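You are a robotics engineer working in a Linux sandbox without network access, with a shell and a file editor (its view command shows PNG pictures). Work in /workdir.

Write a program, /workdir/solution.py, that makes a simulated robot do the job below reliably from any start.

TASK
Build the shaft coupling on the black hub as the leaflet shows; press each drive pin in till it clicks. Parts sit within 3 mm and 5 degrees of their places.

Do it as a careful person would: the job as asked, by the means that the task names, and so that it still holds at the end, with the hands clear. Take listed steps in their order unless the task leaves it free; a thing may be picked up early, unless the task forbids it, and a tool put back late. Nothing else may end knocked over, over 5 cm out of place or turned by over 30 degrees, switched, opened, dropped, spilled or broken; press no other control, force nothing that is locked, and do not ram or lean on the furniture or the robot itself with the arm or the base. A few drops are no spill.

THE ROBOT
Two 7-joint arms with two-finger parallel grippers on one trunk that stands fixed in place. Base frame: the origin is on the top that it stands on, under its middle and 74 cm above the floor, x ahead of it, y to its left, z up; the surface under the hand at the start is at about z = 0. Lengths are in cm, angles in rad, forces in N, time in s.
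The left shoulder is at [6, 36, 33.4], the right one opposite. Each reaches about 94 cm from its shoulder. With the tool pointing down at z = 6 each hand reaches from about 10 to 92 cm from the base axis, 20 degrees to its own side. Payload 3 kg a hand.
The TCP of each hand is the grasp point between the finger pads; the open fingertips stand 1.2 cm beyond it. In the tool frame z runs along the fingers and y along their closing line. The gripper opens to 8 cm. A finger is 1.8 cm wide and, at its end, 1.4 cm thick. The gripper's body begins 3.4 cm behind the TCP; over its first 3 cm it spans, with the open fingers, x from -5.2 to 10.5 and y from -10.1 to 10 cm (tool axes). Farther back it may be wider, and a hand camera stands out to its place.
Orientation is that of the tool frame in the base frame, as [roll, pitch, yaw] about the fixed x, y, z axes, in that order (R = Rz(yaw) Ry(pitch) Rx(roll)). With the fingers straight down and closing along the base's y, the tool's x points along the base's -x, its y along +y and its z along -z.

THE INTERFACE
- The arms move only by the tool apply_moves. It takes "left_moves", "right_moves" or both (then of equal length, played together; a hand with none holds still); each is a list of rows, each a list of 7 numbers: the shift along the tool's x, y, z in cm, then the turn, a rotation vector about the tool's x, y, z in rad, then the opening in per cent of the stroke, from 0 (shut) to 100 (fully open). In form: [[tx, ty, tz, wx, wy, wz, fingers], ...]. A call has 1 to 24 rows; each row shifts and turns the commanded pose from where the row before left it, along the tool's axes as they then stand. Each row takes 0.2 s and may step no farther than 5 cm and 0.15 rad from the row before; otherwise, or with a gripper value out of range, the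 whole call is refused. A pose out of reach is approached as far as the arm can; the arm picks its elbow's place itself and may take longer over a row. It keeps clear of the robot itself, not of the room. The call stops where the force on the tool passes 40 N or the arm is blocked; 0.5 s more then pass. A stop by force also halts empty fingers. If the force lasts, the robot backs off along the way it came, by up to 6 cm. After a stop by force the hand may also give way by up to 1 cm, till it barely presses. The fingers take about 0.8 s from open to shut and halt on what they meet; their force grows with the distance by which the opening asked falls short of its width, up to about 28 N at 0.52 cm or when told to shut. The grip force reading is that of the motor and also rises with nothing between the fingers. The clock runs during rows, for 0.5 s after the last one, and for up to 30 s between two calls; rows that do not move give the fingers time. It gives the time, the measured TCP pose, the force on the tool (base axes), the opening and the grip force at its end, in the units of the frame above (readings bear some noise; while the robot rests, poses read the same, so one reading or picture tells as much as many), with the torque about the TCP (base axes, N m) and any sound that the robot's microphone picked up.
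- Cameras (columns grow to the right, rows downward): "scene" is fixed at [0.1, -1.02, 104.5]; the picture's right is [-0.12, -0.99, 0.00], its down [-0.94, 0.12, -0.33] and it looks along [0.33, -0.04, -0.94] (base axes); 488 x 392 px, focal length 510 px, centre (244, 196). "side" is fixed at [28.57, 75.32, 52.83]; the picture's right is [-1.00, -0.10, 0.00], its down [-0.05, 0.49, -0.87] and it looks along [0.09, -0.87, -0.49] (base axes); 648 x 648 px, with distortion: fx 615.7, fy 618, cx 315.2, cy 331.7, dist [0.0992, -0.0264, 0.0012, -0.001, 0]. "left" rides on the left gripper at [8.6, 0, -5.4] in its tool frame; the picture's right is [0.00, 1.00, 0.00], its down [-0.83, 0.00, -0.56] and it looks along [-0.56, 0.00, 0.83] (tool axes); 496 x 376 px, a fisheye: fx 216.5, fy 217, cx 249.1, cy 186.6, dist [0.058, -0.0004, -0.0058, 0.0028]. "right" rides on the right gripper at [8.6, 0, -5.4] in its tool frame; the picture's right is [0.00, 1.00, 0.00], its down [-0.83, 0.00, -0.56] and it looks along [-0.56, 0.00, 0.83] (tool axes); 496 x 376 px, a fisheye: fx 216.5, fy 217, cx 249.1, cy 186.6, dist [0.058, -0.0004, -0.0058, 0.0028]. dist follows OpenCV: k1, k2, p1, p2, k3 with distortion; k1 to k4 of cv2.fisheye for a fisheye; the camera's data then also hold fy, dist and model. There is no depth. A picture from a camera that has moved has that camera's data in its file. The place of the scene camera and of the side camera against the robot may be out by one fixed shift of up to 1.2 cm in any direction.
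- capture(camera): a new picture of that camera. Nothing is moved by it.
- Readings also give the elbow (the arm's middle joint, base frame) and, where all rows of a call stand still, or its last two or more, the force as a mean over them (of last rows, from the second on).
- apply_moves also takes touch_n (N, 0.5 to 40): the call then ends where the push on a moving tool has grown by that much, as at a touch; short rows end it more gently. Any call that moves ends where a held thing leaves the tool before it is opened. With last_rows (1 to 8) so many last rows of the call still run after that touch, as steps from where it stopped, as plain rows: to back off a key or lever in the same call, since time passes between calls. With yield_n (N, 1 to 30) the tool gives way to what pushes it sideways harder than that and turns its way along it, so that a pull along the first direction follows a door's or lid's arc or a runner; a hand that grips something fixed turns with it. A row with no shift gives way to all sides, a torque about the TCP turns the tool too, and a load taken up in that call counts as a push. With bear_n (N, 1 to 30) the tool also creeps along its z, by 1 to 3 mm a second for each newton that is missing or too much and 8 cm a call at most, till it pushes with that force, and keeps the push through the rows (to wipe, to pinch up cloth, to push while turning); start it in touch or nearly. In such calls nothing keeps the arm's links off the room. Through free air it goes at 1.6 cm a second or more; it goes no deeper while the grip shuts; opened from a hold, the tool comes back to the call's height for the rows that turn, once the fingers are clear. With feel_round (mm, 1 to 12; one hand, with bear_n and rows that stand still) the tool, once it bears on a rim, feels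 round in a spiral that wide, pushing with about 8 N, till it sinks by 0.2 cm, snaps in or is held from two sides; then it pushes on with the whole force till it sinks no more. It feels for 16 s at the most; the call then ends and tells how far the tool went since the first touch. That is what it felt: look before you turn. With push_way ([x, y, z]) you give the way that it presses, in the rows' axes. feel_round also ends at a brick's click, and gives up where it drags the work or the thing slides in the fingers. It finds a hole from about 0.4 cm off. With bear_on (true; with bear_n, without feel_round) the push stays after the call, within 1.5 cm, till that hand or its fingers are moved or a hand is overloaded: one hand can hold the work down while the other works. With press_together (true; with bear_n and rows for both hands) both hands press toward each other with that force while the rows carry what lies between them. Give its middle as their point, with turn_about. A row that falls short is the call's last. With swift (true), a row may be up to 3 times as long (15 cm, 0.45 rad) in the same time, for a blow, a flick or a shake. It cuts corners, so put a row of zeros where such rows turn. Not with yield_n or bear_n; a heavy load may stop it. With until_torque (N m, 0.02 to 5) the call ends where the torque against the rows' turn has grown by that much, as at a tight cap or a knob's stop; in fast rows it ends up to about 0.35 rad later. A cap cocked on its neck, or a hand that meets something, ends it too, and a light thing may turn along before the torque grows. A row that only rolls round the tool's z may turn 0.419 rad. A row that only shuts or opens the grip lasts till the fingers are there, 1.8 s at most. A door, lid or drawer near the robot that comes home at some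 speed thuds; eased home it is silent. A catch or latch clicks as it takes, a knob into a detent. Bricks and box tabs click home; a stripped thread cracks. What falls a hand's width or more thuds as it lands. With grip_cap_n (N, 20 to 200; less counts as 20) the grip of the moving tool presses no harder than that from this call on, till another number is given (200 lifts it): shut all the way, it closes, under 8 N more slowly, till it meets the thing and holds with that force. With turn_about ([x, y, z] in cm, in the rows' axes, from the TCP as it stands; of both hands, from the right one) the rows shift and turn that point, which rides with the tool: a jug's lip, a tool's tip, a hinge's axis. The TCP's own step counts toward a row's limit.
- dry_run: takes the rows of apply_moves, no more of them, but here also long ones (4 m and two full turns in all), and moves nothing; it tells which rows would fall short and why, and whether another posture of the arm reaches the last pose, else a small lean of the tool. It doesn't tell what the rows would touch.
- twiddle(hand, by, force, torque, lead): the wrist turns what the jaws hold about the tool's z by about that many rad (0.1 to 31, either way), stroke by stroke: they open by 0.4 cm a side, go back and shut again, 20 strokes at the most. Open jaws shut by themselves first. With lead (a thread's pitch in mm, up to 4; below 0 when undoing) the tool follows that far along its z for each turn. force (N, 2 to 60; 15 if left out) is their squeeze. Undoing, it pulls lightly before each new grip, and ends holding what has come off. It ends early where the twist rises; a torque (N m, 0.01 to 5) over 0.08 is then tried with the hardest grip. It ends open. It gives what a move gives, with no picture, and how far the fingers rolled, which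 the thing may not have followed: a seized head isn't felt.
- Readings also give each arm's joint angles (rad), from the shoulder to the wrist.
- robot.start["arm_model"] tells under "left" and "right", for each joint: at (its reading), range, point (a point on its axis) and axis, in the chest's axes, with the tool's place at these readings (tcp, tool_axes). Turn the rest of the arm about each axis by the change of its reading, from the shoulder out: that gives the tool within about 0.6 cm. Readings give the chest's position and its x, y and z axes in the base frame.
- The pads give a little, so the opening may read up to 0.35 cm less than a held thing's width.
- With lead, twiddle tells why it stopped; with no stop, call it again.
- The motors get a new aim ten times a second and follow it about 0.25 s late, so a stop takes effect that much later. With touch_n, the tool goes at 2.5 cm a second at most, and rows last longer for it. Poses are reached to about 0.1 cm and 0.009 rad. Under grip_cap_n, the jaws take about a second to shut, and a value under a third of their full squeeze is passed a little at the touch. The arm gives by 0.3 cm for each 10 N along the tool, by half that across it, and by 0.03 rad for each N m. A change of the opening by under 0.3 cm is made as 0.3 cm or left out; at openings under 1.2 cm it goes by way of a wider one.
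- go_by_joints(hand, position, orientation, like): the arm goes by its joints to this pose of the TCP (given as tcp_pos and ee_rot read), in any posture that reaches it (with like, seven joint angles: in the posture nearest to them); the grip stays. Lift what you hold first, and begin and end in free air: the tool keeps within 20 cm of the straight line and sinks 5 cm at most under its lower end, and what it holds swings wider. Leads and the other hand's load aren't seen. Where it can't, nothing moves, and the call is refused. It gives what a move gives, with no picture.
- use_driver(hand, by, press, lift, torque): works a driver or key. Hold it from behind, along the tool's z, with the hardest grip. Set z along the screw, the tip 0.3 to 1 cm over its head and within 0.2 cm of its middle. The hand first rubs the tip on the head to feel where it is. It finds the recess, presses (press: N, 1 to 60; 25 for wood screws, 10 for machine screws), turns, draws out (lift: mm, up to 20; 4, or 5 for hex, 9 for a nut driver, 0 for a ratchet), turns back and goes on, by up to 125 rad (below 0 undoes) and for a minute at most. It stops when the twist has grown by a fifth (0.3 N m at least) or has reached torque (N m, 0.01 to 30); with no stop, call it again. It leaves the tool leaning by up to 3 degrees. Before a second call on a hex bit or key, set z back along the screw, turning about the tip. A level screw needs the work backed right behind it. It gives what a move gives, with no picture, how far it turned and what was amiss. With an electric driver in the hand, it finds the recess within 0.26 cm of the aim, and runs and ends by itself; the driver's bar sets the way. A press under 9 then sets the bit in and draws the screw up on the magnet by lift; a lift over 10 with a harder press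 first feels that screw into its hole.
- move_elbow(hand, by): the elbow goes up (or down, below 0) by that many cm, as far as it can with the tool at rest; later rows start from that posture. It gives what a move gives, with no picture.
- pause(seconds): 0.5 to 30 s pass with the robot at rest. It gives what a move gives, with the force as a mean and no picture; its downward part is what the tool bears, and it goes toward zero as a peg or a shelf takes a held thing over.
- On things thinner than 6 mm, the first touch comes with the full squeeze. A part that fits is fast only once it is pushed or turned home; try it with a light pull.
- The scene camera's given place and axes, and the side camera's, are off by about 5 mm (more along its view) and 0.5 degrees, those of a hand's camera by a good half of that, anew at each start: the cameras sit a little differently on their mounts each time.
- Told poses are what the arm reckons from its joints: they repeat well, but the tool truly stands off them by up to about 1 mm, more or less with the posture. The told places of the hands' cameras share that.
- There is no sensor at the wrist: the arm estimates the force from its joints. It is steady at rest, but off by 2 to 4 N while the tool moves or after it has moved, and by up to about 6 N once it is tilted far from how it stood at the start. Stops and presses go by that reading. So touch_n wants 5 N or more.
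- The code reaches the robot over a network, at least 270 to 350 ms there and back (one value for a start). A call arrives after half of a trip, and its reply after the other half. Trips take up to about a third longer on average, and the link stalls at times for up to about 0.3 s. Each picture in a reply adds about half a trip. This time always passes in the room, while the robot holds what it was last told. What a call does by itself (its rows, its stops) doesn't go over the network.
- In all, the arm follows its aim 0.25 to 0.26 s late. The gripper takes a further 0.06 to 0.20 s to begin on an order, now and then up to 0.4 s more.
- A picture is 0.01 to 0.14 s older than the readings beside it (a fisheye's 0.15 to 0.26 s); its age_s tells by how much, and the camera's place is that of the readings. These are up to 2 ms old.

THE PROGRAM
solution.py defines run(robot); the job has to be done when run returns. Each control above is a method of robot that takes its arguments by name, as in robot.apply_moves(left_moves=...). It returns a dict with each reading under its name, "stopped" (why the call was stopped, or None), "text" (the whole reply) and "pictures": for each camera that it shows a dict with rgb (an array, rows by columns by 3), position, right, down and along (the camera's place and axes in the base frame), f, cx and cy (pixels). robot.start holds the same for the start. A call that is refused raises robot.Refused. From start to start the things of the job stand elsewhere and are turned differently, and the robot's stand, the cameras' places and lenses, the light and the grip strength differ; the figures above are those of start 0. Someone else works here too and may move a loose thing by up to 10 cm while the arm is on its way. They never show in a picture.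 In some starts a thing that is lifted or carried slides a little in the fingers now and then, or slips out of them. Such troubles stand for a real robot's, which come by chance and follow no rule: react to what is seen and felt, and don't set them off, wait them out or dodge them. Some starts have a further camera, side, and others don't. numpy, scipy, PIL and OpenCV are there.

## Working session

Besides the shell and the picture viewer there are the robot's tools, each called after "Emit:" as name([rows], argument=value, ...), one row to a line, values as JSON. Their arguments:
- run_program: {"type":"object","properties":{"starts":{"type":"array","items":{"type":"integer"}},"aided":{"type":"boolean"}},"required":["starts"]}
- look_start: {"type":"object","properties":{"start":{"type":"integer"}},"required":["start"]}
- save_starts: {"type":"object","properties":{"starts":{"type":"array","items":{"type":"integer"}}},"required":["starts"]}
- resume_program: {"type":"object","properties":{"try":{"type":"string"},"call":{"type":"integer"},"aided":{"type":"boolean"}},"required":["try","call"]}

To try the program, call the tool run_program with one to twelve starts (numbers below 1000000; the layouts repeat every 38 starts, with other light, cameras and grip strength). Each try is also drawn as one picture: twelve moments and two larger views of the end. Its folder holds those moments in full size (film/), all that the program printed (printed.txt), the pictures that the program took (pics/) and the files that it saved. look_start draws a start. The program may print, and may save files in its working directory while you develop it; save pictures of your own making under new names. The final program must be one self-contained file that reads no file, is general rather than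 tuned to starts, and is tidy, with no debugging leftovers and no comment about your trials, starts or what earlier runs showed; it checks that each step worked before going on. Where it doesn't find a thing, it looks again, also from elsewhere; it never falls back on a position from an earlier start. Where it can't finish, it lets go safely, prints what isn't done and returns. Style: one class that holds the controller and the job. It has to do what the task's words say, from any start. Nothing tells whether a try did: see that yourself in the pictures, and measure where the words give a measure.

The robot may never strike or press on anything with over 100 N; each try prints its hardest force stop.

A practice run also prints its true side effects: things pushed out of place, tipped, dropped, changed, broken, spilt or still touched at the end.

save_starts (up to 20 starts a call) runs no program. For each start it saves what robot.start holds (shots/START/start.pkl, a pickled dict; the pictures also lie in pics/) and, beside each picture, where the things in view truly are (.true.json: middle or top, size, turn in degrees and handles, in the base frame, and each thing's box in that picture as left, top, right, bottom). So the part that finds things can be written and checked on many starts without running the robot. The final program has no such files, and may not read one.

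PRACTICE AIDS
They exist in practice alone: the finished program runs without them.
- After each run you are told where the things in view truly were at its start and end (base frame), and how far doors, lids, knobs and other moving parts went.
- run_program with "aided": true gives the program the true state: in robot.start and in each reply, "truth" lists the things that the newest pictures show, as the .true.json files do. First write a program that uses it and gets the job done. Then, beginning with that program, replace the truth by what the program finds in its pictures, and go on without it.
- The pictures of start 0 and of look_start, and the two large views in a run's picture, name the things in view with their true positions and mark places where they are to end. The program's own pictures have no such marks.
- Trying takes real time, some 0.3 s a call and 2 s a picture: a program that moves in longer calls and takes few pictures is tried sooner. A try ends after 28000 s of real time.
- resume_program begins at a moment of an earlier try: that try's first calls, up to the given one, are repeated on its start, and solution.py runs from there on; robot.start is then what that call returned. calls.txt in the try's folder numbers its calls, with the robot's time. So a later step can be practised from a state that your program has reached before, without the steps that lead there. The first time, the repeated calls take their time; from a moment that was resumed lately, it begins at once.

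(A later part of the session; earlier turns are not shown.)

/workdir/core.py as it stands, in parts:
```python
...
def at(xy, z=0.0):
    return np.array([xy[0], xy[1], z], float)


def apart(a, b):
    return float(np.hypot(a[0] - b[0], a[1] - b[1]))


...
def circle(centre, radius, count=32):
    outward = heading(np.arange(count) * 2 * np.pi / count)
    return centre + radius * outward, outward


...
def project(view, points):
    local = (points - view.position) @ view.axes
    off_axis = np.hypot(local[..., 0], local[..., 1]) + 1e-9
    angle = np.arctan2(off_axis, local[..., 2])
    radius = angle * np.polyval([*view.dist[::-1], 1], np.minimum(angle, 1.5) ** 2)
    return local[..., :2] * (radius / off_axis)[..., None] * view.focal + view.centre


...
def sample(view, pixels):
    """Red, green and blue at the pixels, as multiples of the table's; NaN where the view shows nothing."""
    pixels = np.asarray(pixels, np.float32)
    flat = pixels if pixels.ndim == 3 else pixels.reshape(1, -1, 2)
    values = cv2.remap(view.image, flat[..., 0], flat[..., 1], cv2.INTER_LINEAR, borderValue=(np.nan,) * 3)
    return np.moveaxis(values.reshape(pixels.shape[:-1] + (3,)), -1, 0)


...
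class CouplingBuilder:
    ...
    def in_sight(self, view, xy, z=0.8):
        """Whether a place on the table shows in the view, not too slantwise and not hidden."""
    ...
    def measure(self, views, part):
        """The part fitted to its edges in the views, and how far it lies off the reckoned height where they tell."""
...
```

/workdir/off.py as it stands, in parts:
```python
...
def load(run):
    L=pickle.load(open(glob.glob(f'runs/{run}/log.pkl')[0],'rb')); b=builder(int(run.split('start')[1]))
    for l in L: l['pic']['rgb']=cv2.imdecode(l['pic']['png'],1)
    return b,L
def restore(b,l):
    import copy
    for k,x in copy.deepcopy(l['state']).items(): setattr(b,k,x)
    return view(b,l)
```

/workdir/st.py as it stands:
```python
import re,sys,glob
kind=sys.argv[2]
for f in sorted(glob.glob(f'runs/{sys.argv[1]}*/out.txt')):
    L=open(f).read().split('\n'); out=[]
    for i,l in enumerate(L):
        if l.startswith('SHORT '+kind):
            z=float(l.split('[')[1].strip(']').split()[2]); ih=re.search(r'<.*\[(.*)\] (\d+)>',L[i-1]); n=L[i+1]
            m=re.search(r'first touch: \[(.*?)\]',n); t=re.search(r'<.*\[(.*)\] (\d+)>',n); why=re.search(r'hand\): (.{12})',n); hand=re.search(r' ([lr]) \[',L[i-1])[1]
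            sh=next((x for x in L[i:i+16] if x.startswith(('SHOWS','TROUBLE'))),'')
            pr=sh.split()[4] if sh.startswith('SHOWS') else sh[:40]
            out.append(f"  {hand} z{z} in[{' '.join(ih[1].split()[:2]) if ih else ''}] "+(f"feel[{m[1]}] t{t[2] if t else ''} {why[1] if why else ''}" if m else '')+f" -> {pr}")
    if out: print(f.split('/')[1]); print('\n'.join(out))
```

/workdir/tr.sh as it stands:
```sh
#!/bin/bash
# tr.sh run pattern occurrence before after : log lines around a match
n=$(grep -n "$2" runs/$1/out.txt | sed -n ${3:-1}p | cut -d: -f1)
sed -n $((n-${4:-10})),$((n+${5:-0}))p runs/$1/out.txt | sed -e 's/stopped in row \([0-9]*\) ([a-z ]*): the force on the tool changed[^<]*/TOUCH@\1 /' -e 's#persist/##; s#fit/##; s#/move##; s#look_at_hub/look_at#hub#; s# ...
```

View /workdir/runs/021_start30/film.png

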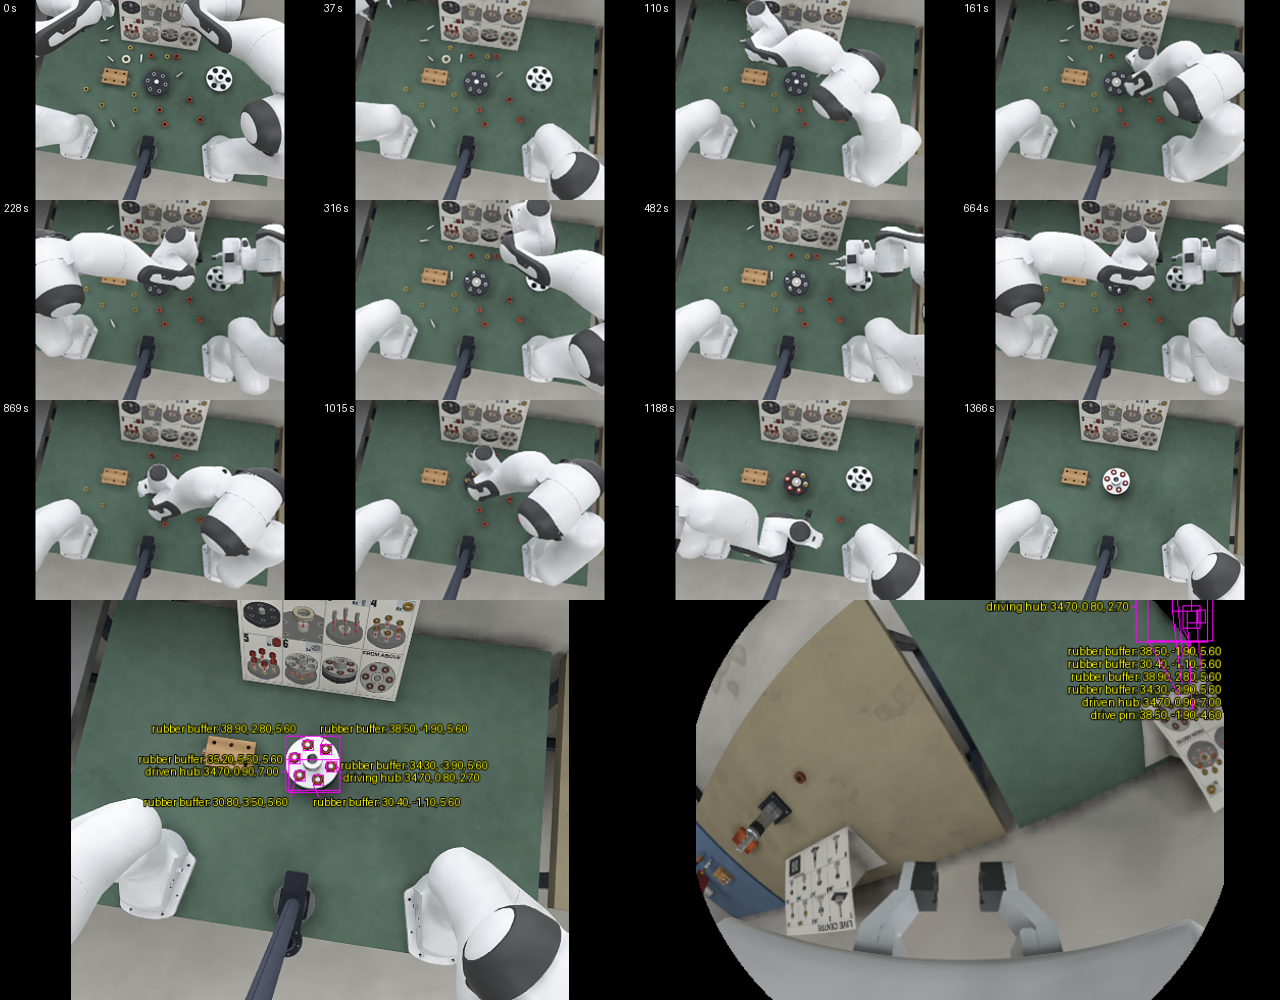

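```bash
cd /workdir; ./tr.sh 021_start29 "buffer slipped" 1 8 14 200; echo; ./tr.sh 021_start30 "buffer slipped" 1 8 14 200; echo;  ./tr.sh 021_start23 "does not get to" 1 8 4 200; python3 st.py 021 buffer; python3 st.py 021 collar
```

```text
490 1053.0 fetch/pick/grip/lower l [28.45,-20.43,1.68] F [1.5,-0.1,1.0] w 4.1 0.1 
491 1054.5 fetch/pick/grip/close_on/f l [28.43,-20.42,1.65] F [1.5,-0.3,1.0] w 2.81 0.0 
492 1056.1 fetch/pick/grip/close_on/f l [28.43,-20.42,1.64] F [1.4,-0.1,0.8] w 2.22 10.2 
493 1057.7 fetch/pick/withdraw l [28.48,-20.37,10.49] F [1.2,-1.1,-0.5] w 2.22 10.4 <buffer [ 0.07 -0.05  0.59] 0>
494 1060.5 fetch/seat/hub/go l [30.06,-16.02,11.65] F [1.5,0.2,0.6] w 1.95 0.1 [ 1.2  0.4 -0.   2.1  0.   0.6  0.2] heard: thud stopped (left hand): the held thing left the tool; the commanded pose is
495 fetch/seat/hub/go/take_reply/holds PAUSE 1.95 0.1 1.87 0.1
496 fetch/seat/hub/go/take_reply/holds PAUSE 1.95 0.1 1.87 0.2
497 fetch/seat/hub/go/take_reply/holds PAUSE 1.95 0.0 1.87 0.0
TROUBLE the buffer slipped out of the left hand
498 1067.7 fetch/pick/look_at/go l [19.02,-12.8,10.69] F [2.2,-2.3,0.4] w 1.95 0.2 [ 1.4  0.3 -0.1  2.4  0.   0.5  1.3] 
500 1069.7 fetch/pick/go l [13.76,-12.78,7.08] F [2.0,-1.4,0.7] w 1.95 0.0 [ 1.4  0.3 -0.   2.4  0.   0.4  1.4] 
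     m buffer 1 [ 13.73 -12.8 ] -0.0 rise 0.0 fit 0.97 ('err',[0.03,0.0])
     m buffer 2 [ 13.79 -12.81] -0.0 rise -0.07 fit 0.87 ('err',[0.09,-0.01])
502 1073.2 fetch/pick/grip/lower l [13.75,-12.77,2.12] F [1.7,-1.1,1.5] w 4.13 0.0 
503 1074.4 fetch/pick/grip/lower l [13.77,-12.77,1.66] F [0.4,-1.2,1.2] w 4.13 0.2 
504 1076.0 fetch/pick/grip/close_on/f l [13.77,-12.77,1.67] F [0.3,-1.2,1.1] w 2.73 0.0 
505 1078.1 fetch/pick/grip/close_on/f l [13.78,-12.76,1.65] F [0.2,-1.2,1.1] w 2.3 8.8 
506 1079.7 fetch/pick/withdraw l [13.75,-12.71,10.58] F [0.3,-0.5,-1.0] w 2.3 9.5 <buffer [0.05 0.01 0.68] 0>
507 1087.0 fetch/seat/hub/go l [28.88,7.06,13.01] F [0.5,-2.2,-0.2] w 2.3 9.1 [ 1.2 -0.1 -0.3  2.8 -0.1  0.4 -3.2] <buffer [0.06 0.02 0.61] 0>
     m hub 1 [31.77  2.68] -0.453 rise -0.13 fit 0.65 ('err',[-0.03,-0.02])

561 1196.7 fetch/pick/grip/lower l [14.22,-6.47,1.63] F [0.7,0.2,1.1] w 4.09 0.0 
562 1198.1 fetch/pick/grip/close_on/f l [14.22,-6.47,1.64] F [0.4,0.3,1.1] w 2.78 0.1 
563 1199.5 fetch/pick/grip/close_on/f l [14.22,-6.46,1.62] F [0.9,-0.4,0.6] w 2.32 8.3 
564 1201.2 fetch/pick/withdraw l [14.15,-6.36,10.54] F [0.0,-0.8,-0.4] w 2.32 7.4 <buffer [0.06 0.03 0.64] 0>
565 1203.3 fetch/seat/hub/go l [20.13,-7.05,11.2] F [1.0,-1.2,0.6] w 2.05 0.1 [ 1.3  0.2 -0.1  2.6  0.   0.4 -1.5] stopped (left hand): the held thing left the tool; the commanded pose is now the meas
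566 fetch/seat/hub/go/take_reply/holds PAUSE 2.05 0.1 1.96 0.0
567 fetch/seat/hub/go/take_reply/holds PAUSE 2.05 0.1 1.96 0.0
568 fetch/seat/hub/go/take_reply/holds PAUSE 2.05 0.0 1.96 0.1
TROUBLE the buffer slipped out of the left hand
569 1212.7 fetch/set_aside/pick/look_at/go l [28.47,-23.96,10.02] F [1.2,0.0,0.5] w 2.05 0.0 [1.  0.7 0.2 1.6 0.4 1.1 0.9] 
571 1214.6 fetch/set_aside/pick/go l [21.98,-23.9,6.43] F [0.0,1.0,1.4] w 2.05 0.1 [1.  0.7 0.2 1.8 0.4 0.9 0.9] 
     m buffer 1 [ 19.35 -23.83] 0.0 rise -0.0 fit 0.86 ('err',[0.05,0.07])
     m buffer 2 [ 19.34 -23.84] 0.0 rise -0.0 fit 0.81 ('err',[0.04,0.06])
573 1218.0 fetch/set_aside/pick/grip/lower l [19.58,-23.81,2.11] F [1.0,0.0,0.9] w 4.05 0.0 
574 1219.4 fetch/set_aside/pick/grip/lower l [19.36,-23.8,1.66] F [0.9,0.6,0.3] w 4.05 0.0 
575 1220.8 fetch/set_aside/pick/grip/close_on/f l [19.37,-23.79,1.66] F [1.0,0.5,0.2] w 2.76 0.1 
576 1222.2 fetch/set_aside/pick/grip/close_on/f l [19.37,-23.8,1.65] F [1.2,0.0,0.4] w 2.25 7.9 
577 1224.0 fetch/set_aside/pick/withdraw l [24.18,-23.77,10.5] F [1.2,0.3,-0.7] w 2.25 7.7 <buffer [-0.22 -0.03  0.57] 0>
578 1226.7 fetch/set_aside/put_down/look_at/go l [48.02,-20.93,10.22] F [1.5,-0.3,-0.2] w 2.25 7.7 [ 0.9  1.   0.   1.1 -0.1  1.4 -0.1] <buffer [-0.28  0.03  0.56] 11>
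580 1228.6 fetch/set_aside/put_down/go l [45.43,-16.48,6.95] F [1.9,0.0,-0.7] w 2.25 8.4 [ 0.9  1.   0.   1.1 -0.1  1.5 -0.1] <buffer [-0.24  0.02  0.61] 0>

SHOWS collar 0 False 0.07 [([0.02,0.25,4.2],0)]
319 729.6 fetch/pick/look_at/go r [33.49,8.89,16.49] F [0.0,0.8,-0.5] w 1.92 0.0 [ 1.   0.2  0.   2.3 -0.   0.6  1.5] 
   REFUSED fetch/pick/look_at/go right [12.3  5.3 10.4] [ 2.35  0.17 -0.87  2.66  0.35  0.39  1.96] it found no way there; nothing moved
320 732.0 fetch/pick/look_at/go/follow r [21.51,8.58,12.49] F [-1.4,1.7,-0.2] w 1.92 0.1 [ 1.6  0.2 -0.4  2.5  0.2  0.5  1.8] 
   REFUSED fetch/pick/look_at/go/follow right [12.3  5.3 10.4] [ 2.35  0.17 -0.87  2.66  0.35  0.39  1.96] it found no way there; nothing moved
321 734.0 fetch/pick/look_at/go/follow/follow r [16.57,7.21,11.24] F [-2.1,0.8,0.1] w 1.92 0.1 [ 2.   0.2 -0.7  2.6  0.3  0.5  1.8] 
   REFUSED fetch/pick/look_at/go/follow/follow right [12.3  5.3 10.4] [ 2.35  0.17 -0.87  2.66  0.35  0.39  1.96] it found no way there; nothing moved
322 735.6 fetch/pick/look_at/go/follow/follow r [12.83,5.6,10.57] F [-1.8,0.1,0.7] w 1.92 0.0 right hand out of reach,approached as far as the arm can: row 2 (row 2: the arm would meet the robot's bod
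TROUBLE the right arm does not get to [12.  5. 10.]
   REFUSED fetch/pick/look_at/go right [13.1  6.4 10.4] [ 2.16  0.18 -0.71  2.62  0.29  0.4   1.72] it found no way there; nothing moved
323 737.7 fetch/pick/look_at/go r [13.09,6.39,10.36] F [-1.2,0.6,0.9] w 1.92 0.1 
325 740.3 fetch/pick/go r [13.08,6.38,16.4] F [-1.4,1.0,0.1] w 1.92 0.0 [ 1.8 -0.  -0.4  2.6 -0.   0.6  2. ] 
021_start12
  r z2.2 in[-0.07 -0.08] feel[-0.06, -0.19, -2.29] t2 it sank and  -> -0.01
  r z1.99 in[0.14 -0.07] feel[0.0, -0.06, -2.1] t1 it sank and  -> 0.01
  r z1.95 in[0.09 0.07] feel[-0.04, 0.01, -1.22] t7 it sank and  -> -0.01
  l z2.03 in[0.1 0.] feel[-0.07, 0.1, -2.08] t0 it sank and  -> 0.05
  l z2.07 in[-0.09 0.03] feel[-0.02, 0.11, -2.09] t0 it sank and  -> 0.03
  l z1.99 in[0.03 -0.1] feel[-0.06, 0.07, -2.01] t0 it sank and  -> 0.04
021_start15
  r z2.17 in[0.01 -0.03] feel[-0.16, -0.18, -0.6] t12 it sank and  -> 0.07
  r z1.97 in[0.03 -0.01] feel[0.04, -0.14, -2.07] t2 it sank and  -> 0.05
  r z2.07 in[0.04 0.06] feel[-0.05, -0.08, -1.4] t6 it sank and  -> 0.07
  l z2.01 in[0.02 0.] feel[-0.01, 0.06, -2.15] t4 it sank and  -> 0.03
  l z1.99 in[0.03 0.05] feel[-0.03, 0.03, -2.03] t0 it sank and  -> 0.04
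  l z2.01 in[-0.07 0.04] feel[0.02, 0.0, -2.03] t0 it sank and  -> 0.03
021_start16
  l z2.0 in[-0.12 -0.01] feel[-0.09, 0.09, -2.15] t0 it sank and  -> 0.02
  l z2.03 in[0.08 0.01] feel[-0.06, 0.07, -1.34] t8 it sank and  -> 0.04
  l z1.97 in[-0.01 0.] feel[-0.02, 0.05, -2.16] t0 it sank and  -> 0.02
  l z2.07 in[0.11 -0.02] feel[-0.06, 0.07, -0.81] t15 it sank and  -> 0.03
  l z2.03 in[0.07 0.02] feel[-0.09, -0.02, -2.07] t0 it sank and  -> 0.05
  l z1.97 in[-0.01 -0.01] feel[-0.02, 0.09, -2.29] t1 it sank and  -> 0.01
021_start17
  l z2.01 in[0.06 -0.01] feel[-0.05, -0.02, -2.01] t4 it sank and  -> 0.06
  l z2.02 in[-0.03 0.05] feel[-0.02, 0.15, -2.06] t0 it sank and  -> 0.04
  l z1.97 in[0.09 -0.02] feel[0.0, 0.0, -2.02] t0 it sank and  -> 0.05
  l z2.04 in[-0.04 0.03] feel[0.02, 0.1, -2.05] t3 it sank and  -> 0.06
  l z1.94 in[0.01 -0.02] feel[0.15, 0.05, -2.12] t0 it sank and  -> 0.05
  l z2.08 in[0.03 0.03] feel[-0.13, 0.04, -2.03] t3 it sank and  -> 0.04
021_start20
  l z1.98 in[-0.01 -0.05] feel[0.02, -0.03, -2.01] t0 it sank and  -> 0.0
  l z2.02 in[-0.03 0.07] feel[0.02, 0.0, -2.01] t0 it sank and  -> 0.01
  l z2.01 in[0. 0.02] feel[-0.06, 0.05, -2.02] t0 it sank and  -> -0.01
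  l z2.08 in[0.05 0.] feel[-0.1, -0.05, -2.05] t2 it sank and  -> -0.01
  l z2.01 in[-0.03 -0.07] feel[0.07, -0.07, -2.05] t1 it sank and  -> -0.02
  l z2.04 in[-0.07 -0.02] feel[-0.05, -0.02, -2.3] t2 it sank and  -> 0.0
021_start21
  l z2.13 in[0.02 -0.1] feel[-0.08, 0.12, -0.94] t12 it sank and  -> -0.03
  l z1.84 in[0.11 -0.04] feel[-0.07, 0.05, -0.87] t9 it sank and  -> -0.02
  l z2.09 in[-0.03 0.] feel[-0.02, 0.13, -2.18] t0 it sank and  -> -0.02
  l z2.09 in[0.05 0.11] feel[-0.16, -0.02, -2.27] t0 it sank and  -> -0.02
  r z2.14 in[-0.19 -0.01] feel[-0.08, -0.1, -0.85] t15 it sank and  -> 0.04
  l z1.96 in[-0.01 0.04] feel[-0.1, 0.04, -2.23] t0 it sank and  -> -0.05
021_start22
  l z2.01 in[0.01 0.05] feel[-0.04, 0.03, -2.33] t2 it sank and  -> 0.05
  r z2.01 in[0.03 0.03] feel[-0.01, -0.09, -0.75] t13 it sank and  -> 0.07
  r z1.98 in[0.13 0.04] feel[-0.09, -0.08, -2.29] t0 it sank and  -> 0.06
  r z1.89 in[-0.04 0.] feel[-0.05, -0.08, -0.87] t8 it sank and  -> 0.07
  l z1.97 in[0.11 0.01] feel[-0.04, 0.03, -2.74] t1 it sank and  -> 0.07
  l z1.84 in[-0.05 -0.04] feel[-0.02, 0.02, -2.22] t3 it sank and  -> 0.06
021_start23
  r z2.01 in[0.12 0.11] feel[0.08, -0.14, -2.96] t4 it sank and  -> 0.05
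  r z2.1 in[0.09 0.01] feel[-0.02, 0.05, -0.86] t11 it sank and  -> 0.05
  r z2.0 in[-0.03 -0.03] feel[0.0, 0.08, -1.98] t1 it sank and  -> 0.05
  r z1.97 in[-0.03 -0.15] feel[0.04, -0.01, -2.02] t0 it sank and  -> 0.04
  l z1.98 in[-0.1 0.03] feel[-0.06, 0.04, -1.4] t6 it sank and  -> 0.03
  l z1.95 in[0.06 -0.] feel[-0.05, 0.0, -1.97] t0 it sank and  -> 0.04
021_start24
  r z2.11 in[0.05 0.04] feel[0.04, -0.13, -1.21] t7 it sank and  -> 0.04
  r z2.05 in[-0.04 0.] feel[0.1, -0.09, -2.18] t0 it sank and  -> 0.04
  r z2.05 in[-0.04 0.01] feel[0.07, -0.09, -2.07] t0 it sank and  -> 0.02
  r z2.1 in[-0.1 -0.06] feel[0.11, -0.02, -1.27] t8 it sank and  -> 0.01
  r z2.1 in[-0.15 -0.04] feel[0.06, 0.0, -2.2] t0 it sank and  -> 0.03
  l z1.97 in[0.01 -0.05] feel[-0.03, 0.06, -2.06] t0 it sank and  -> 0.03
021_start25
  l z1.97 in[-0.01 -0.06] feel[-0.07, -0.01, -2.02] t1 it sank and  -> 0.03
  l z2.02 in[0.08 0.07] feel[-0.04, 0.05, -2.1] t1 it sank and  -> 0.01
  l z2.12 in[0.05 0.01] feel[-0.03, 0.13, -0.84] t14 it sank and  -> 0.01
  l z2.05 in[0.09 0.11] feel[-0.04, 0.11, -2.12] t2 it sank and  -> 0.02
  l z2.1 in[0.02 0.03] feel[-0.09, 0.11, -2.22] t3 it sank and  -> 0.04
  l z2.07 in[0.06 -0.01] feel[-0.1, 0.08, -2.09] t0 it sank and  -> 0.01
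021_start29
  l z1.96 in[0.14 0.02] feel[-0.04, 0.09, -2.38] t0 it sank and  -> 0.04
  l z2.17 in[0.05 0.04] feel[-0.06, 0.07, -2.09] t3 it sank and  -> 0.04
  l z1.96 in[0.04 -0.01] feel[-0.04, 0.12, -1.19] t6 it sank and  -> 0.02
  l z2.09 in[0.03 0.05] feel[-0.03, 0.04, -2.17] t3 it sank and  -> 0.02
  l z2.07 in[0.05 0.03] feel[-0.14, 0.07, -2.3] t4 it sank and  -> 0.02
  l z1.98 in[-0.06 0.03] feel[-0.03, 0.07, -2.24] t1 it sank and  -> 0.03
021_start30
  r z2.05 in[-0.05 -0.02] feel[-0.04, -0.05, -2.12] t0 it sank and  -> 0.05
  r z1.96 in[-0.03 0.04] feel[0.14, -0.1, -1.99] t1 it sank and  -> 0.05
  r z1.97 in[-0.05 -0.] feel[0.05, -0.02, -2.16] t0 it sank and  -> 0.04
  l z1.98 in[0.05 -0.08] feel[-0.12, -0.01, -2.16] t0 it sank and  -> 0.05
  l z2.0 in[0.11 0.] feel[0.0, 0.02, -2.14] t0 it sank and  -> 0.02
  l z2.1 in[0.01 -0.] feel[-0.08, 0.04, -2.14] t0 it sank and  -> 0.03
021_start12
  r z2.95 in[-0.13 -0.05] feel[-0.06, -0.13, -2.93] t0 it sank and  -> -0.01
  r z0.02 in[-0.05 -0.11]  -> -0.01
  l z-0.02 in[0.03 -0.06]  -> 0.02
  l z-0.02 in[0.06 0.02]  -> 0.02
  l z-0.02 in[-0.04 0.04]  -> 0.05
  r z3.02 in[-0.01 -0.07] feel[0.05, -0.19, -0.57] t21 it sank and  -> 0.0
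021_start15
  r z2.76 in[-0.11 -0.01] feel[0.17, -0.17, 0.0] t2 it sank and  -> 0.07
  r z0.01 in[0.13 -0.12]  -> 0.05
  r z2.73 in[0.04 -0.03] feel[0.25, -0.18, 0.01] t0 it sank and  -> 0.08
  r z2.8 in[0.03 -0.] feel[0.01, -0.03, -2.77] t0 it sank and  -> 0.07
  r z2.95 in[0.11 0.08] feel[-0.01, -0.16, -0.53] t15 it sank and  -> 0.06
  l z-0.0 in[0.01 -0.04]  -> 0.02
021_start16
  l z2.73 in[-0.01 -0.01] feel[-0.28, -0.1, -0.02] t0 it sank and  -> 0.05
  l z2.83 in[0. -0.04] feel[-0.06, 0.04, -2.79] t0 it sank and  -> 0.01
  l z2.81 in[0.04 0.03] feel[-0.03, 0.13, -2.78] t1 it sank and  -> 0.02
  l z2.93 in[0.08 0.04] feel[-0.17, 0.09, -2.95] t0 it sank and  -> 0.04
  l z-0.01 in[-0.02 0.01]  -> 0.03
  l z-0.0 in[0.03 -0.03]  -> 0.03
021_start17
  l z0.02 in[0.09 0.05]  -> 0.04
  r z0.01 in[-0.16 0.04]  -> 0.02
  r z-0.01 in[-0.12 -0.]  -> 0.05
  l z2.77 in[-0.09 0.] feel[0.18, 0.01, 0.01] t0 it sank and  -> 0.04
  l z2.77 in[0.01 -0.03] feel[-0.49, -0.02, 0.0] t0 it sank and  -> 0.04
  l z0.01 in[-0.01 -0.02]  -> 0.05
021_start20
  l z-0.02 in[-0.02 -0.09]  -> -0.01
  r z2.89 in[-0.09 0.06] feel[0.0, -0.18, -2.87] t0 it sank and  -> 0.02
  r z-0.01 in[0. 0.02]  -> 0.05
  l z-0.0 in[-0.08 0.03]  -> 0.0
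  l z-0.01 in[-0.19 0.02]  -> 0.0
  l z-0.01 in[-0.07 -0.07]  -> 0.0
021_start21
  r z0.03 in[0.08 -0.03]  -> 0.04
  r z2.84 in[0.12 -0.02] feel[-0.2, 0.13, -2.89] t0 it sank and  -> 0.04
  r z-0.03 in[-0.15 -0.04]  -> 0.02
  r z2.84 in[-0.2 -0.02] feel[-0.05, 0.01, -2.83] t0 it sank and  -> 0.03
  l z-0.03 in[-0.07 -0.01]  -> -0.04
  l z-0.04 in[-0.15 -0.04]  -> -0.03
021_start22
  r z2.93 in[-0.07 -0.] feel[-0.1, -0.21, -2.91] t0 it sank and  -> 0.08
  r z2.8 in[0.05 0.01] feel[0.0, -0.03, -2.79] t0 it sank and  -> 0.06
  r z2.79 in[0.07 0.05] feel[-0.03, -0.05, -2.82] t0 it sank and  -> 0.07
  r z0.0 in[-0.07 0.02]  -> 0.07
  l z0.24 in[0.02 -0.02]  -> 0.07
  r z3.1 in[-0.03 0.02] feel[-0.02, -0.22, -3.0] t1 it sank and  -> 0.08
021_start23
  r z2.82 in[-0.13 0.07] feel[-0.07, 0.02, -2.76] t0 it sank and  -> 0.07
  r z2.8 in[0.06 0.04] feel[0.05, 0.08, -2.77] t0 it sank and  -> 0.06
  r z0.01 in[-0.12 -0.]  -> 0.05
  r z-0.05 in[-0.05 -0.14]  -> 0.04
  l z-0.02 in[-0.02 0.]  -> 0.04
  l z-0.01 in[0.07 -0.01]  -> 0.05
021_start24
  r z2.97 in[0.1 0.02] feel[0.11, -0.13, -2.9] t0 it sank and  -> 0.04
  r z2.84 in[-0.17 0.02] feel[-0.04, -0.11, -2.83] t0 it sank and  -> 0.03
  l z-0.02 in[0.03 -0.02]  -> 0.04
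  r z0.0 in[-0.02 -0.01]  -> 0.04
  r z-0.01 in[0.17 0.04]  -> 0.02
  l z2.75 in[0.04 0.04] feel[0.14, -0.1, -0.04] t0 it sank and  -> 0.06
021_start25
  l z-0.01 in[0.02 -0.02]  -> 0.03
  r z2.87 in[-0.11 -0.03] feel[-0.16, -0.09, -2.78] t0 it sank and  -> 0.04
  l z-0.0 in[-0.02 -0.04]  -> 0.02
  l z2.79 in[0.07 0.04] feel[-0.21, -0.1, -0.02] t0 it sank and  -> 0.02
  l z2.86 in[0.04 0.05] feel[-0.02, 0.11, -0.02] t0 it sank and  -> 0.02
  l z-0.01 in[0.04 0.]  -> 0.01
021_start29
  r z2.82 in[-0.13 -0.01] feel[-0.1, -0.01, -2.8] t0 it sank and  -> 0.01
  r z-0.02 in[0.06 0.02]  -> 0.03
  r z2.74 in[-0.15 -0.04] feel[-0.01, -0.18, -0.06] t2 it sank and  -> 0.01
  r z-0.0 in[-0.2 -0.02]  -> 0.01
  r z3.0 in[0.11 -0.02] feel[-0.03, 0.02, -0.52] t33 it sank and  -> 3.06
  r z-0.02 in[-0.06 -0.01]  -> 0.03
  l z2.74 in[0.12 0.05] feel[0.09, -0.16, -0.03] t0 it sank and  -> 0.02
021_start30
  r z2.73 in[-0.14 -0.03] feel[0.12, -0.09, 0.0] t0 it sank and  -> 0.04
  r z0.02 in[-0.11 -0.04]  -> 0.04
  r z0.01 in[0.07 -0.02]  -> 0.06
  r z0.0 in[-0.12 0.02]  -> 0.04
  l z0.0 in[0.02 -0.06]  -> 0.04
  r z0.02 in[-0.03 0.02]  -> 0.06
```

```bash
cd /workdir; cat > t.py <<'E'
from off import *
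R=collections.defaultdict(list); ims=[]
for run in ['021_start12','021_start16','021_start21','021_start24','021_start29','021_start30','020_start5','020_start26']:
    b,L=load(run)
    for i,l in enumerate(L):
        w=l['who']; key='survey' if 'sweep' in w else 'second' if w.endswith('pick/look') else 'first' if w.endswith('pick/look_at/look') else None
        if not key: continue
        v=restore(b,l)
        for t in l['truth']:
            if 'buffer' in t['name'] and t['centre'][2]<1.2 and b.in_sight(v,t['centre'][:2]) or ('buffer' in t['name'] and key=='second' and apart(t['centre'],l['pose'][0])<3):
                p=b.measure([v],Record(kind='buffer',xy=np.array(t['centre'][:2]),yaw=0))
                if p.fit<.5: continue
                bore,wall=(np.nanmean(sample(v,project(v,circle(at(p.xy,2.0),r,16)[0]))[0]) for r in (0.4,1.0))
                sl=apart(v.position,p.xy)/(v.position[2]-2)
                R[key if p.range<20 else 'far'].append((bore/wall,p.range,sl))
                if key in('second','first') and p.range<18 and len(ims)<400:
                    u=project(v,at(p.xy,1.2)).round().astype(int); c=l['pic']['rgb'][max(u[1]-45,0):u[1]+45,max(u[0]-45,0):u[0]+45]
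                    if c.shape[:2]==(90,90): ims.append(c[...,::-1])
for k,r in R.items(): print(k,len(r),np.nanpercentile(np.array(r)[:,0],[0,5,50,95,99,100]))
ims=ims[::max(1,len(ims)//48)][:48]
cv2.imwrite('v/a.png',np.vstack([np.hstack(ims[i:i+12]) for i in range(0,len(ims)-11,12)]))
E
python3 t.py
```

```text
far 317 [0.19  0.313 0.529 0.759 0.832 1.05 ]
first 148 [0.046 0.171 0.266 0.374 0.397 0.403]
second 138 [0.048 0.149 0.341 0.414 0.46  0.504]
```

View /workdir/v/a.png

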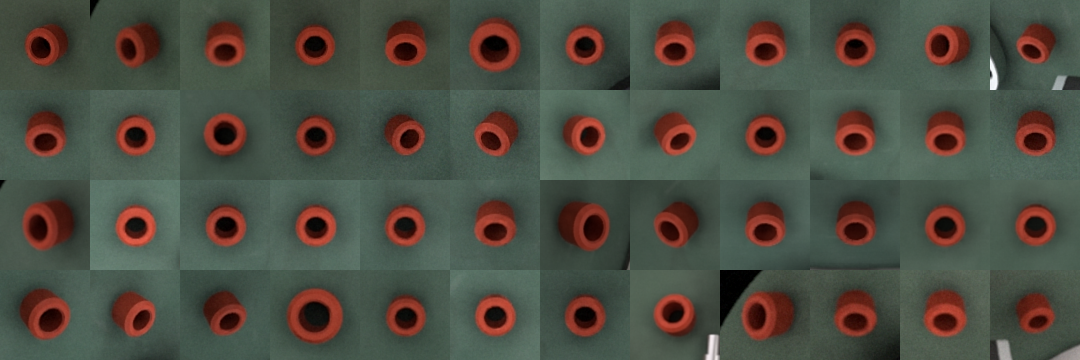

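```bash
cd /workdir; cat >> t.py <<'E'
A=np.array(sum(R.values(),[]))
for lo,hi in((0,14),(14,20),(20,26),(26,32),(32,40),(40,46),(46,70)):
    m=(A[:,1]>lo)&(A[:,1]<=hi)
    if m.any(): print(lo,hi,m.sum(),np.nanpercentile(A[m,0],[50,95,99,100]),np.isnan(A[m,0]).sum())
E
python3 t.py | tail -7
```

```text
0 14 11 [0.19  0.313 0.323 0.325] 0
14 20 275 [0.324 0.398 0.445 0.504] 0
20 26 76 [0.362 0.44  0.481 0.517] 0
26 32 7 [0.402 0.447 0.456 0.458] 0
32 40 2 [0.404 0.431 0.433 0.434] 0
40 46 85 [0.457 0.67  0.978 1.05 ] 0
46 70 147 [0.646 0.79  0.826 0.865] 0
```

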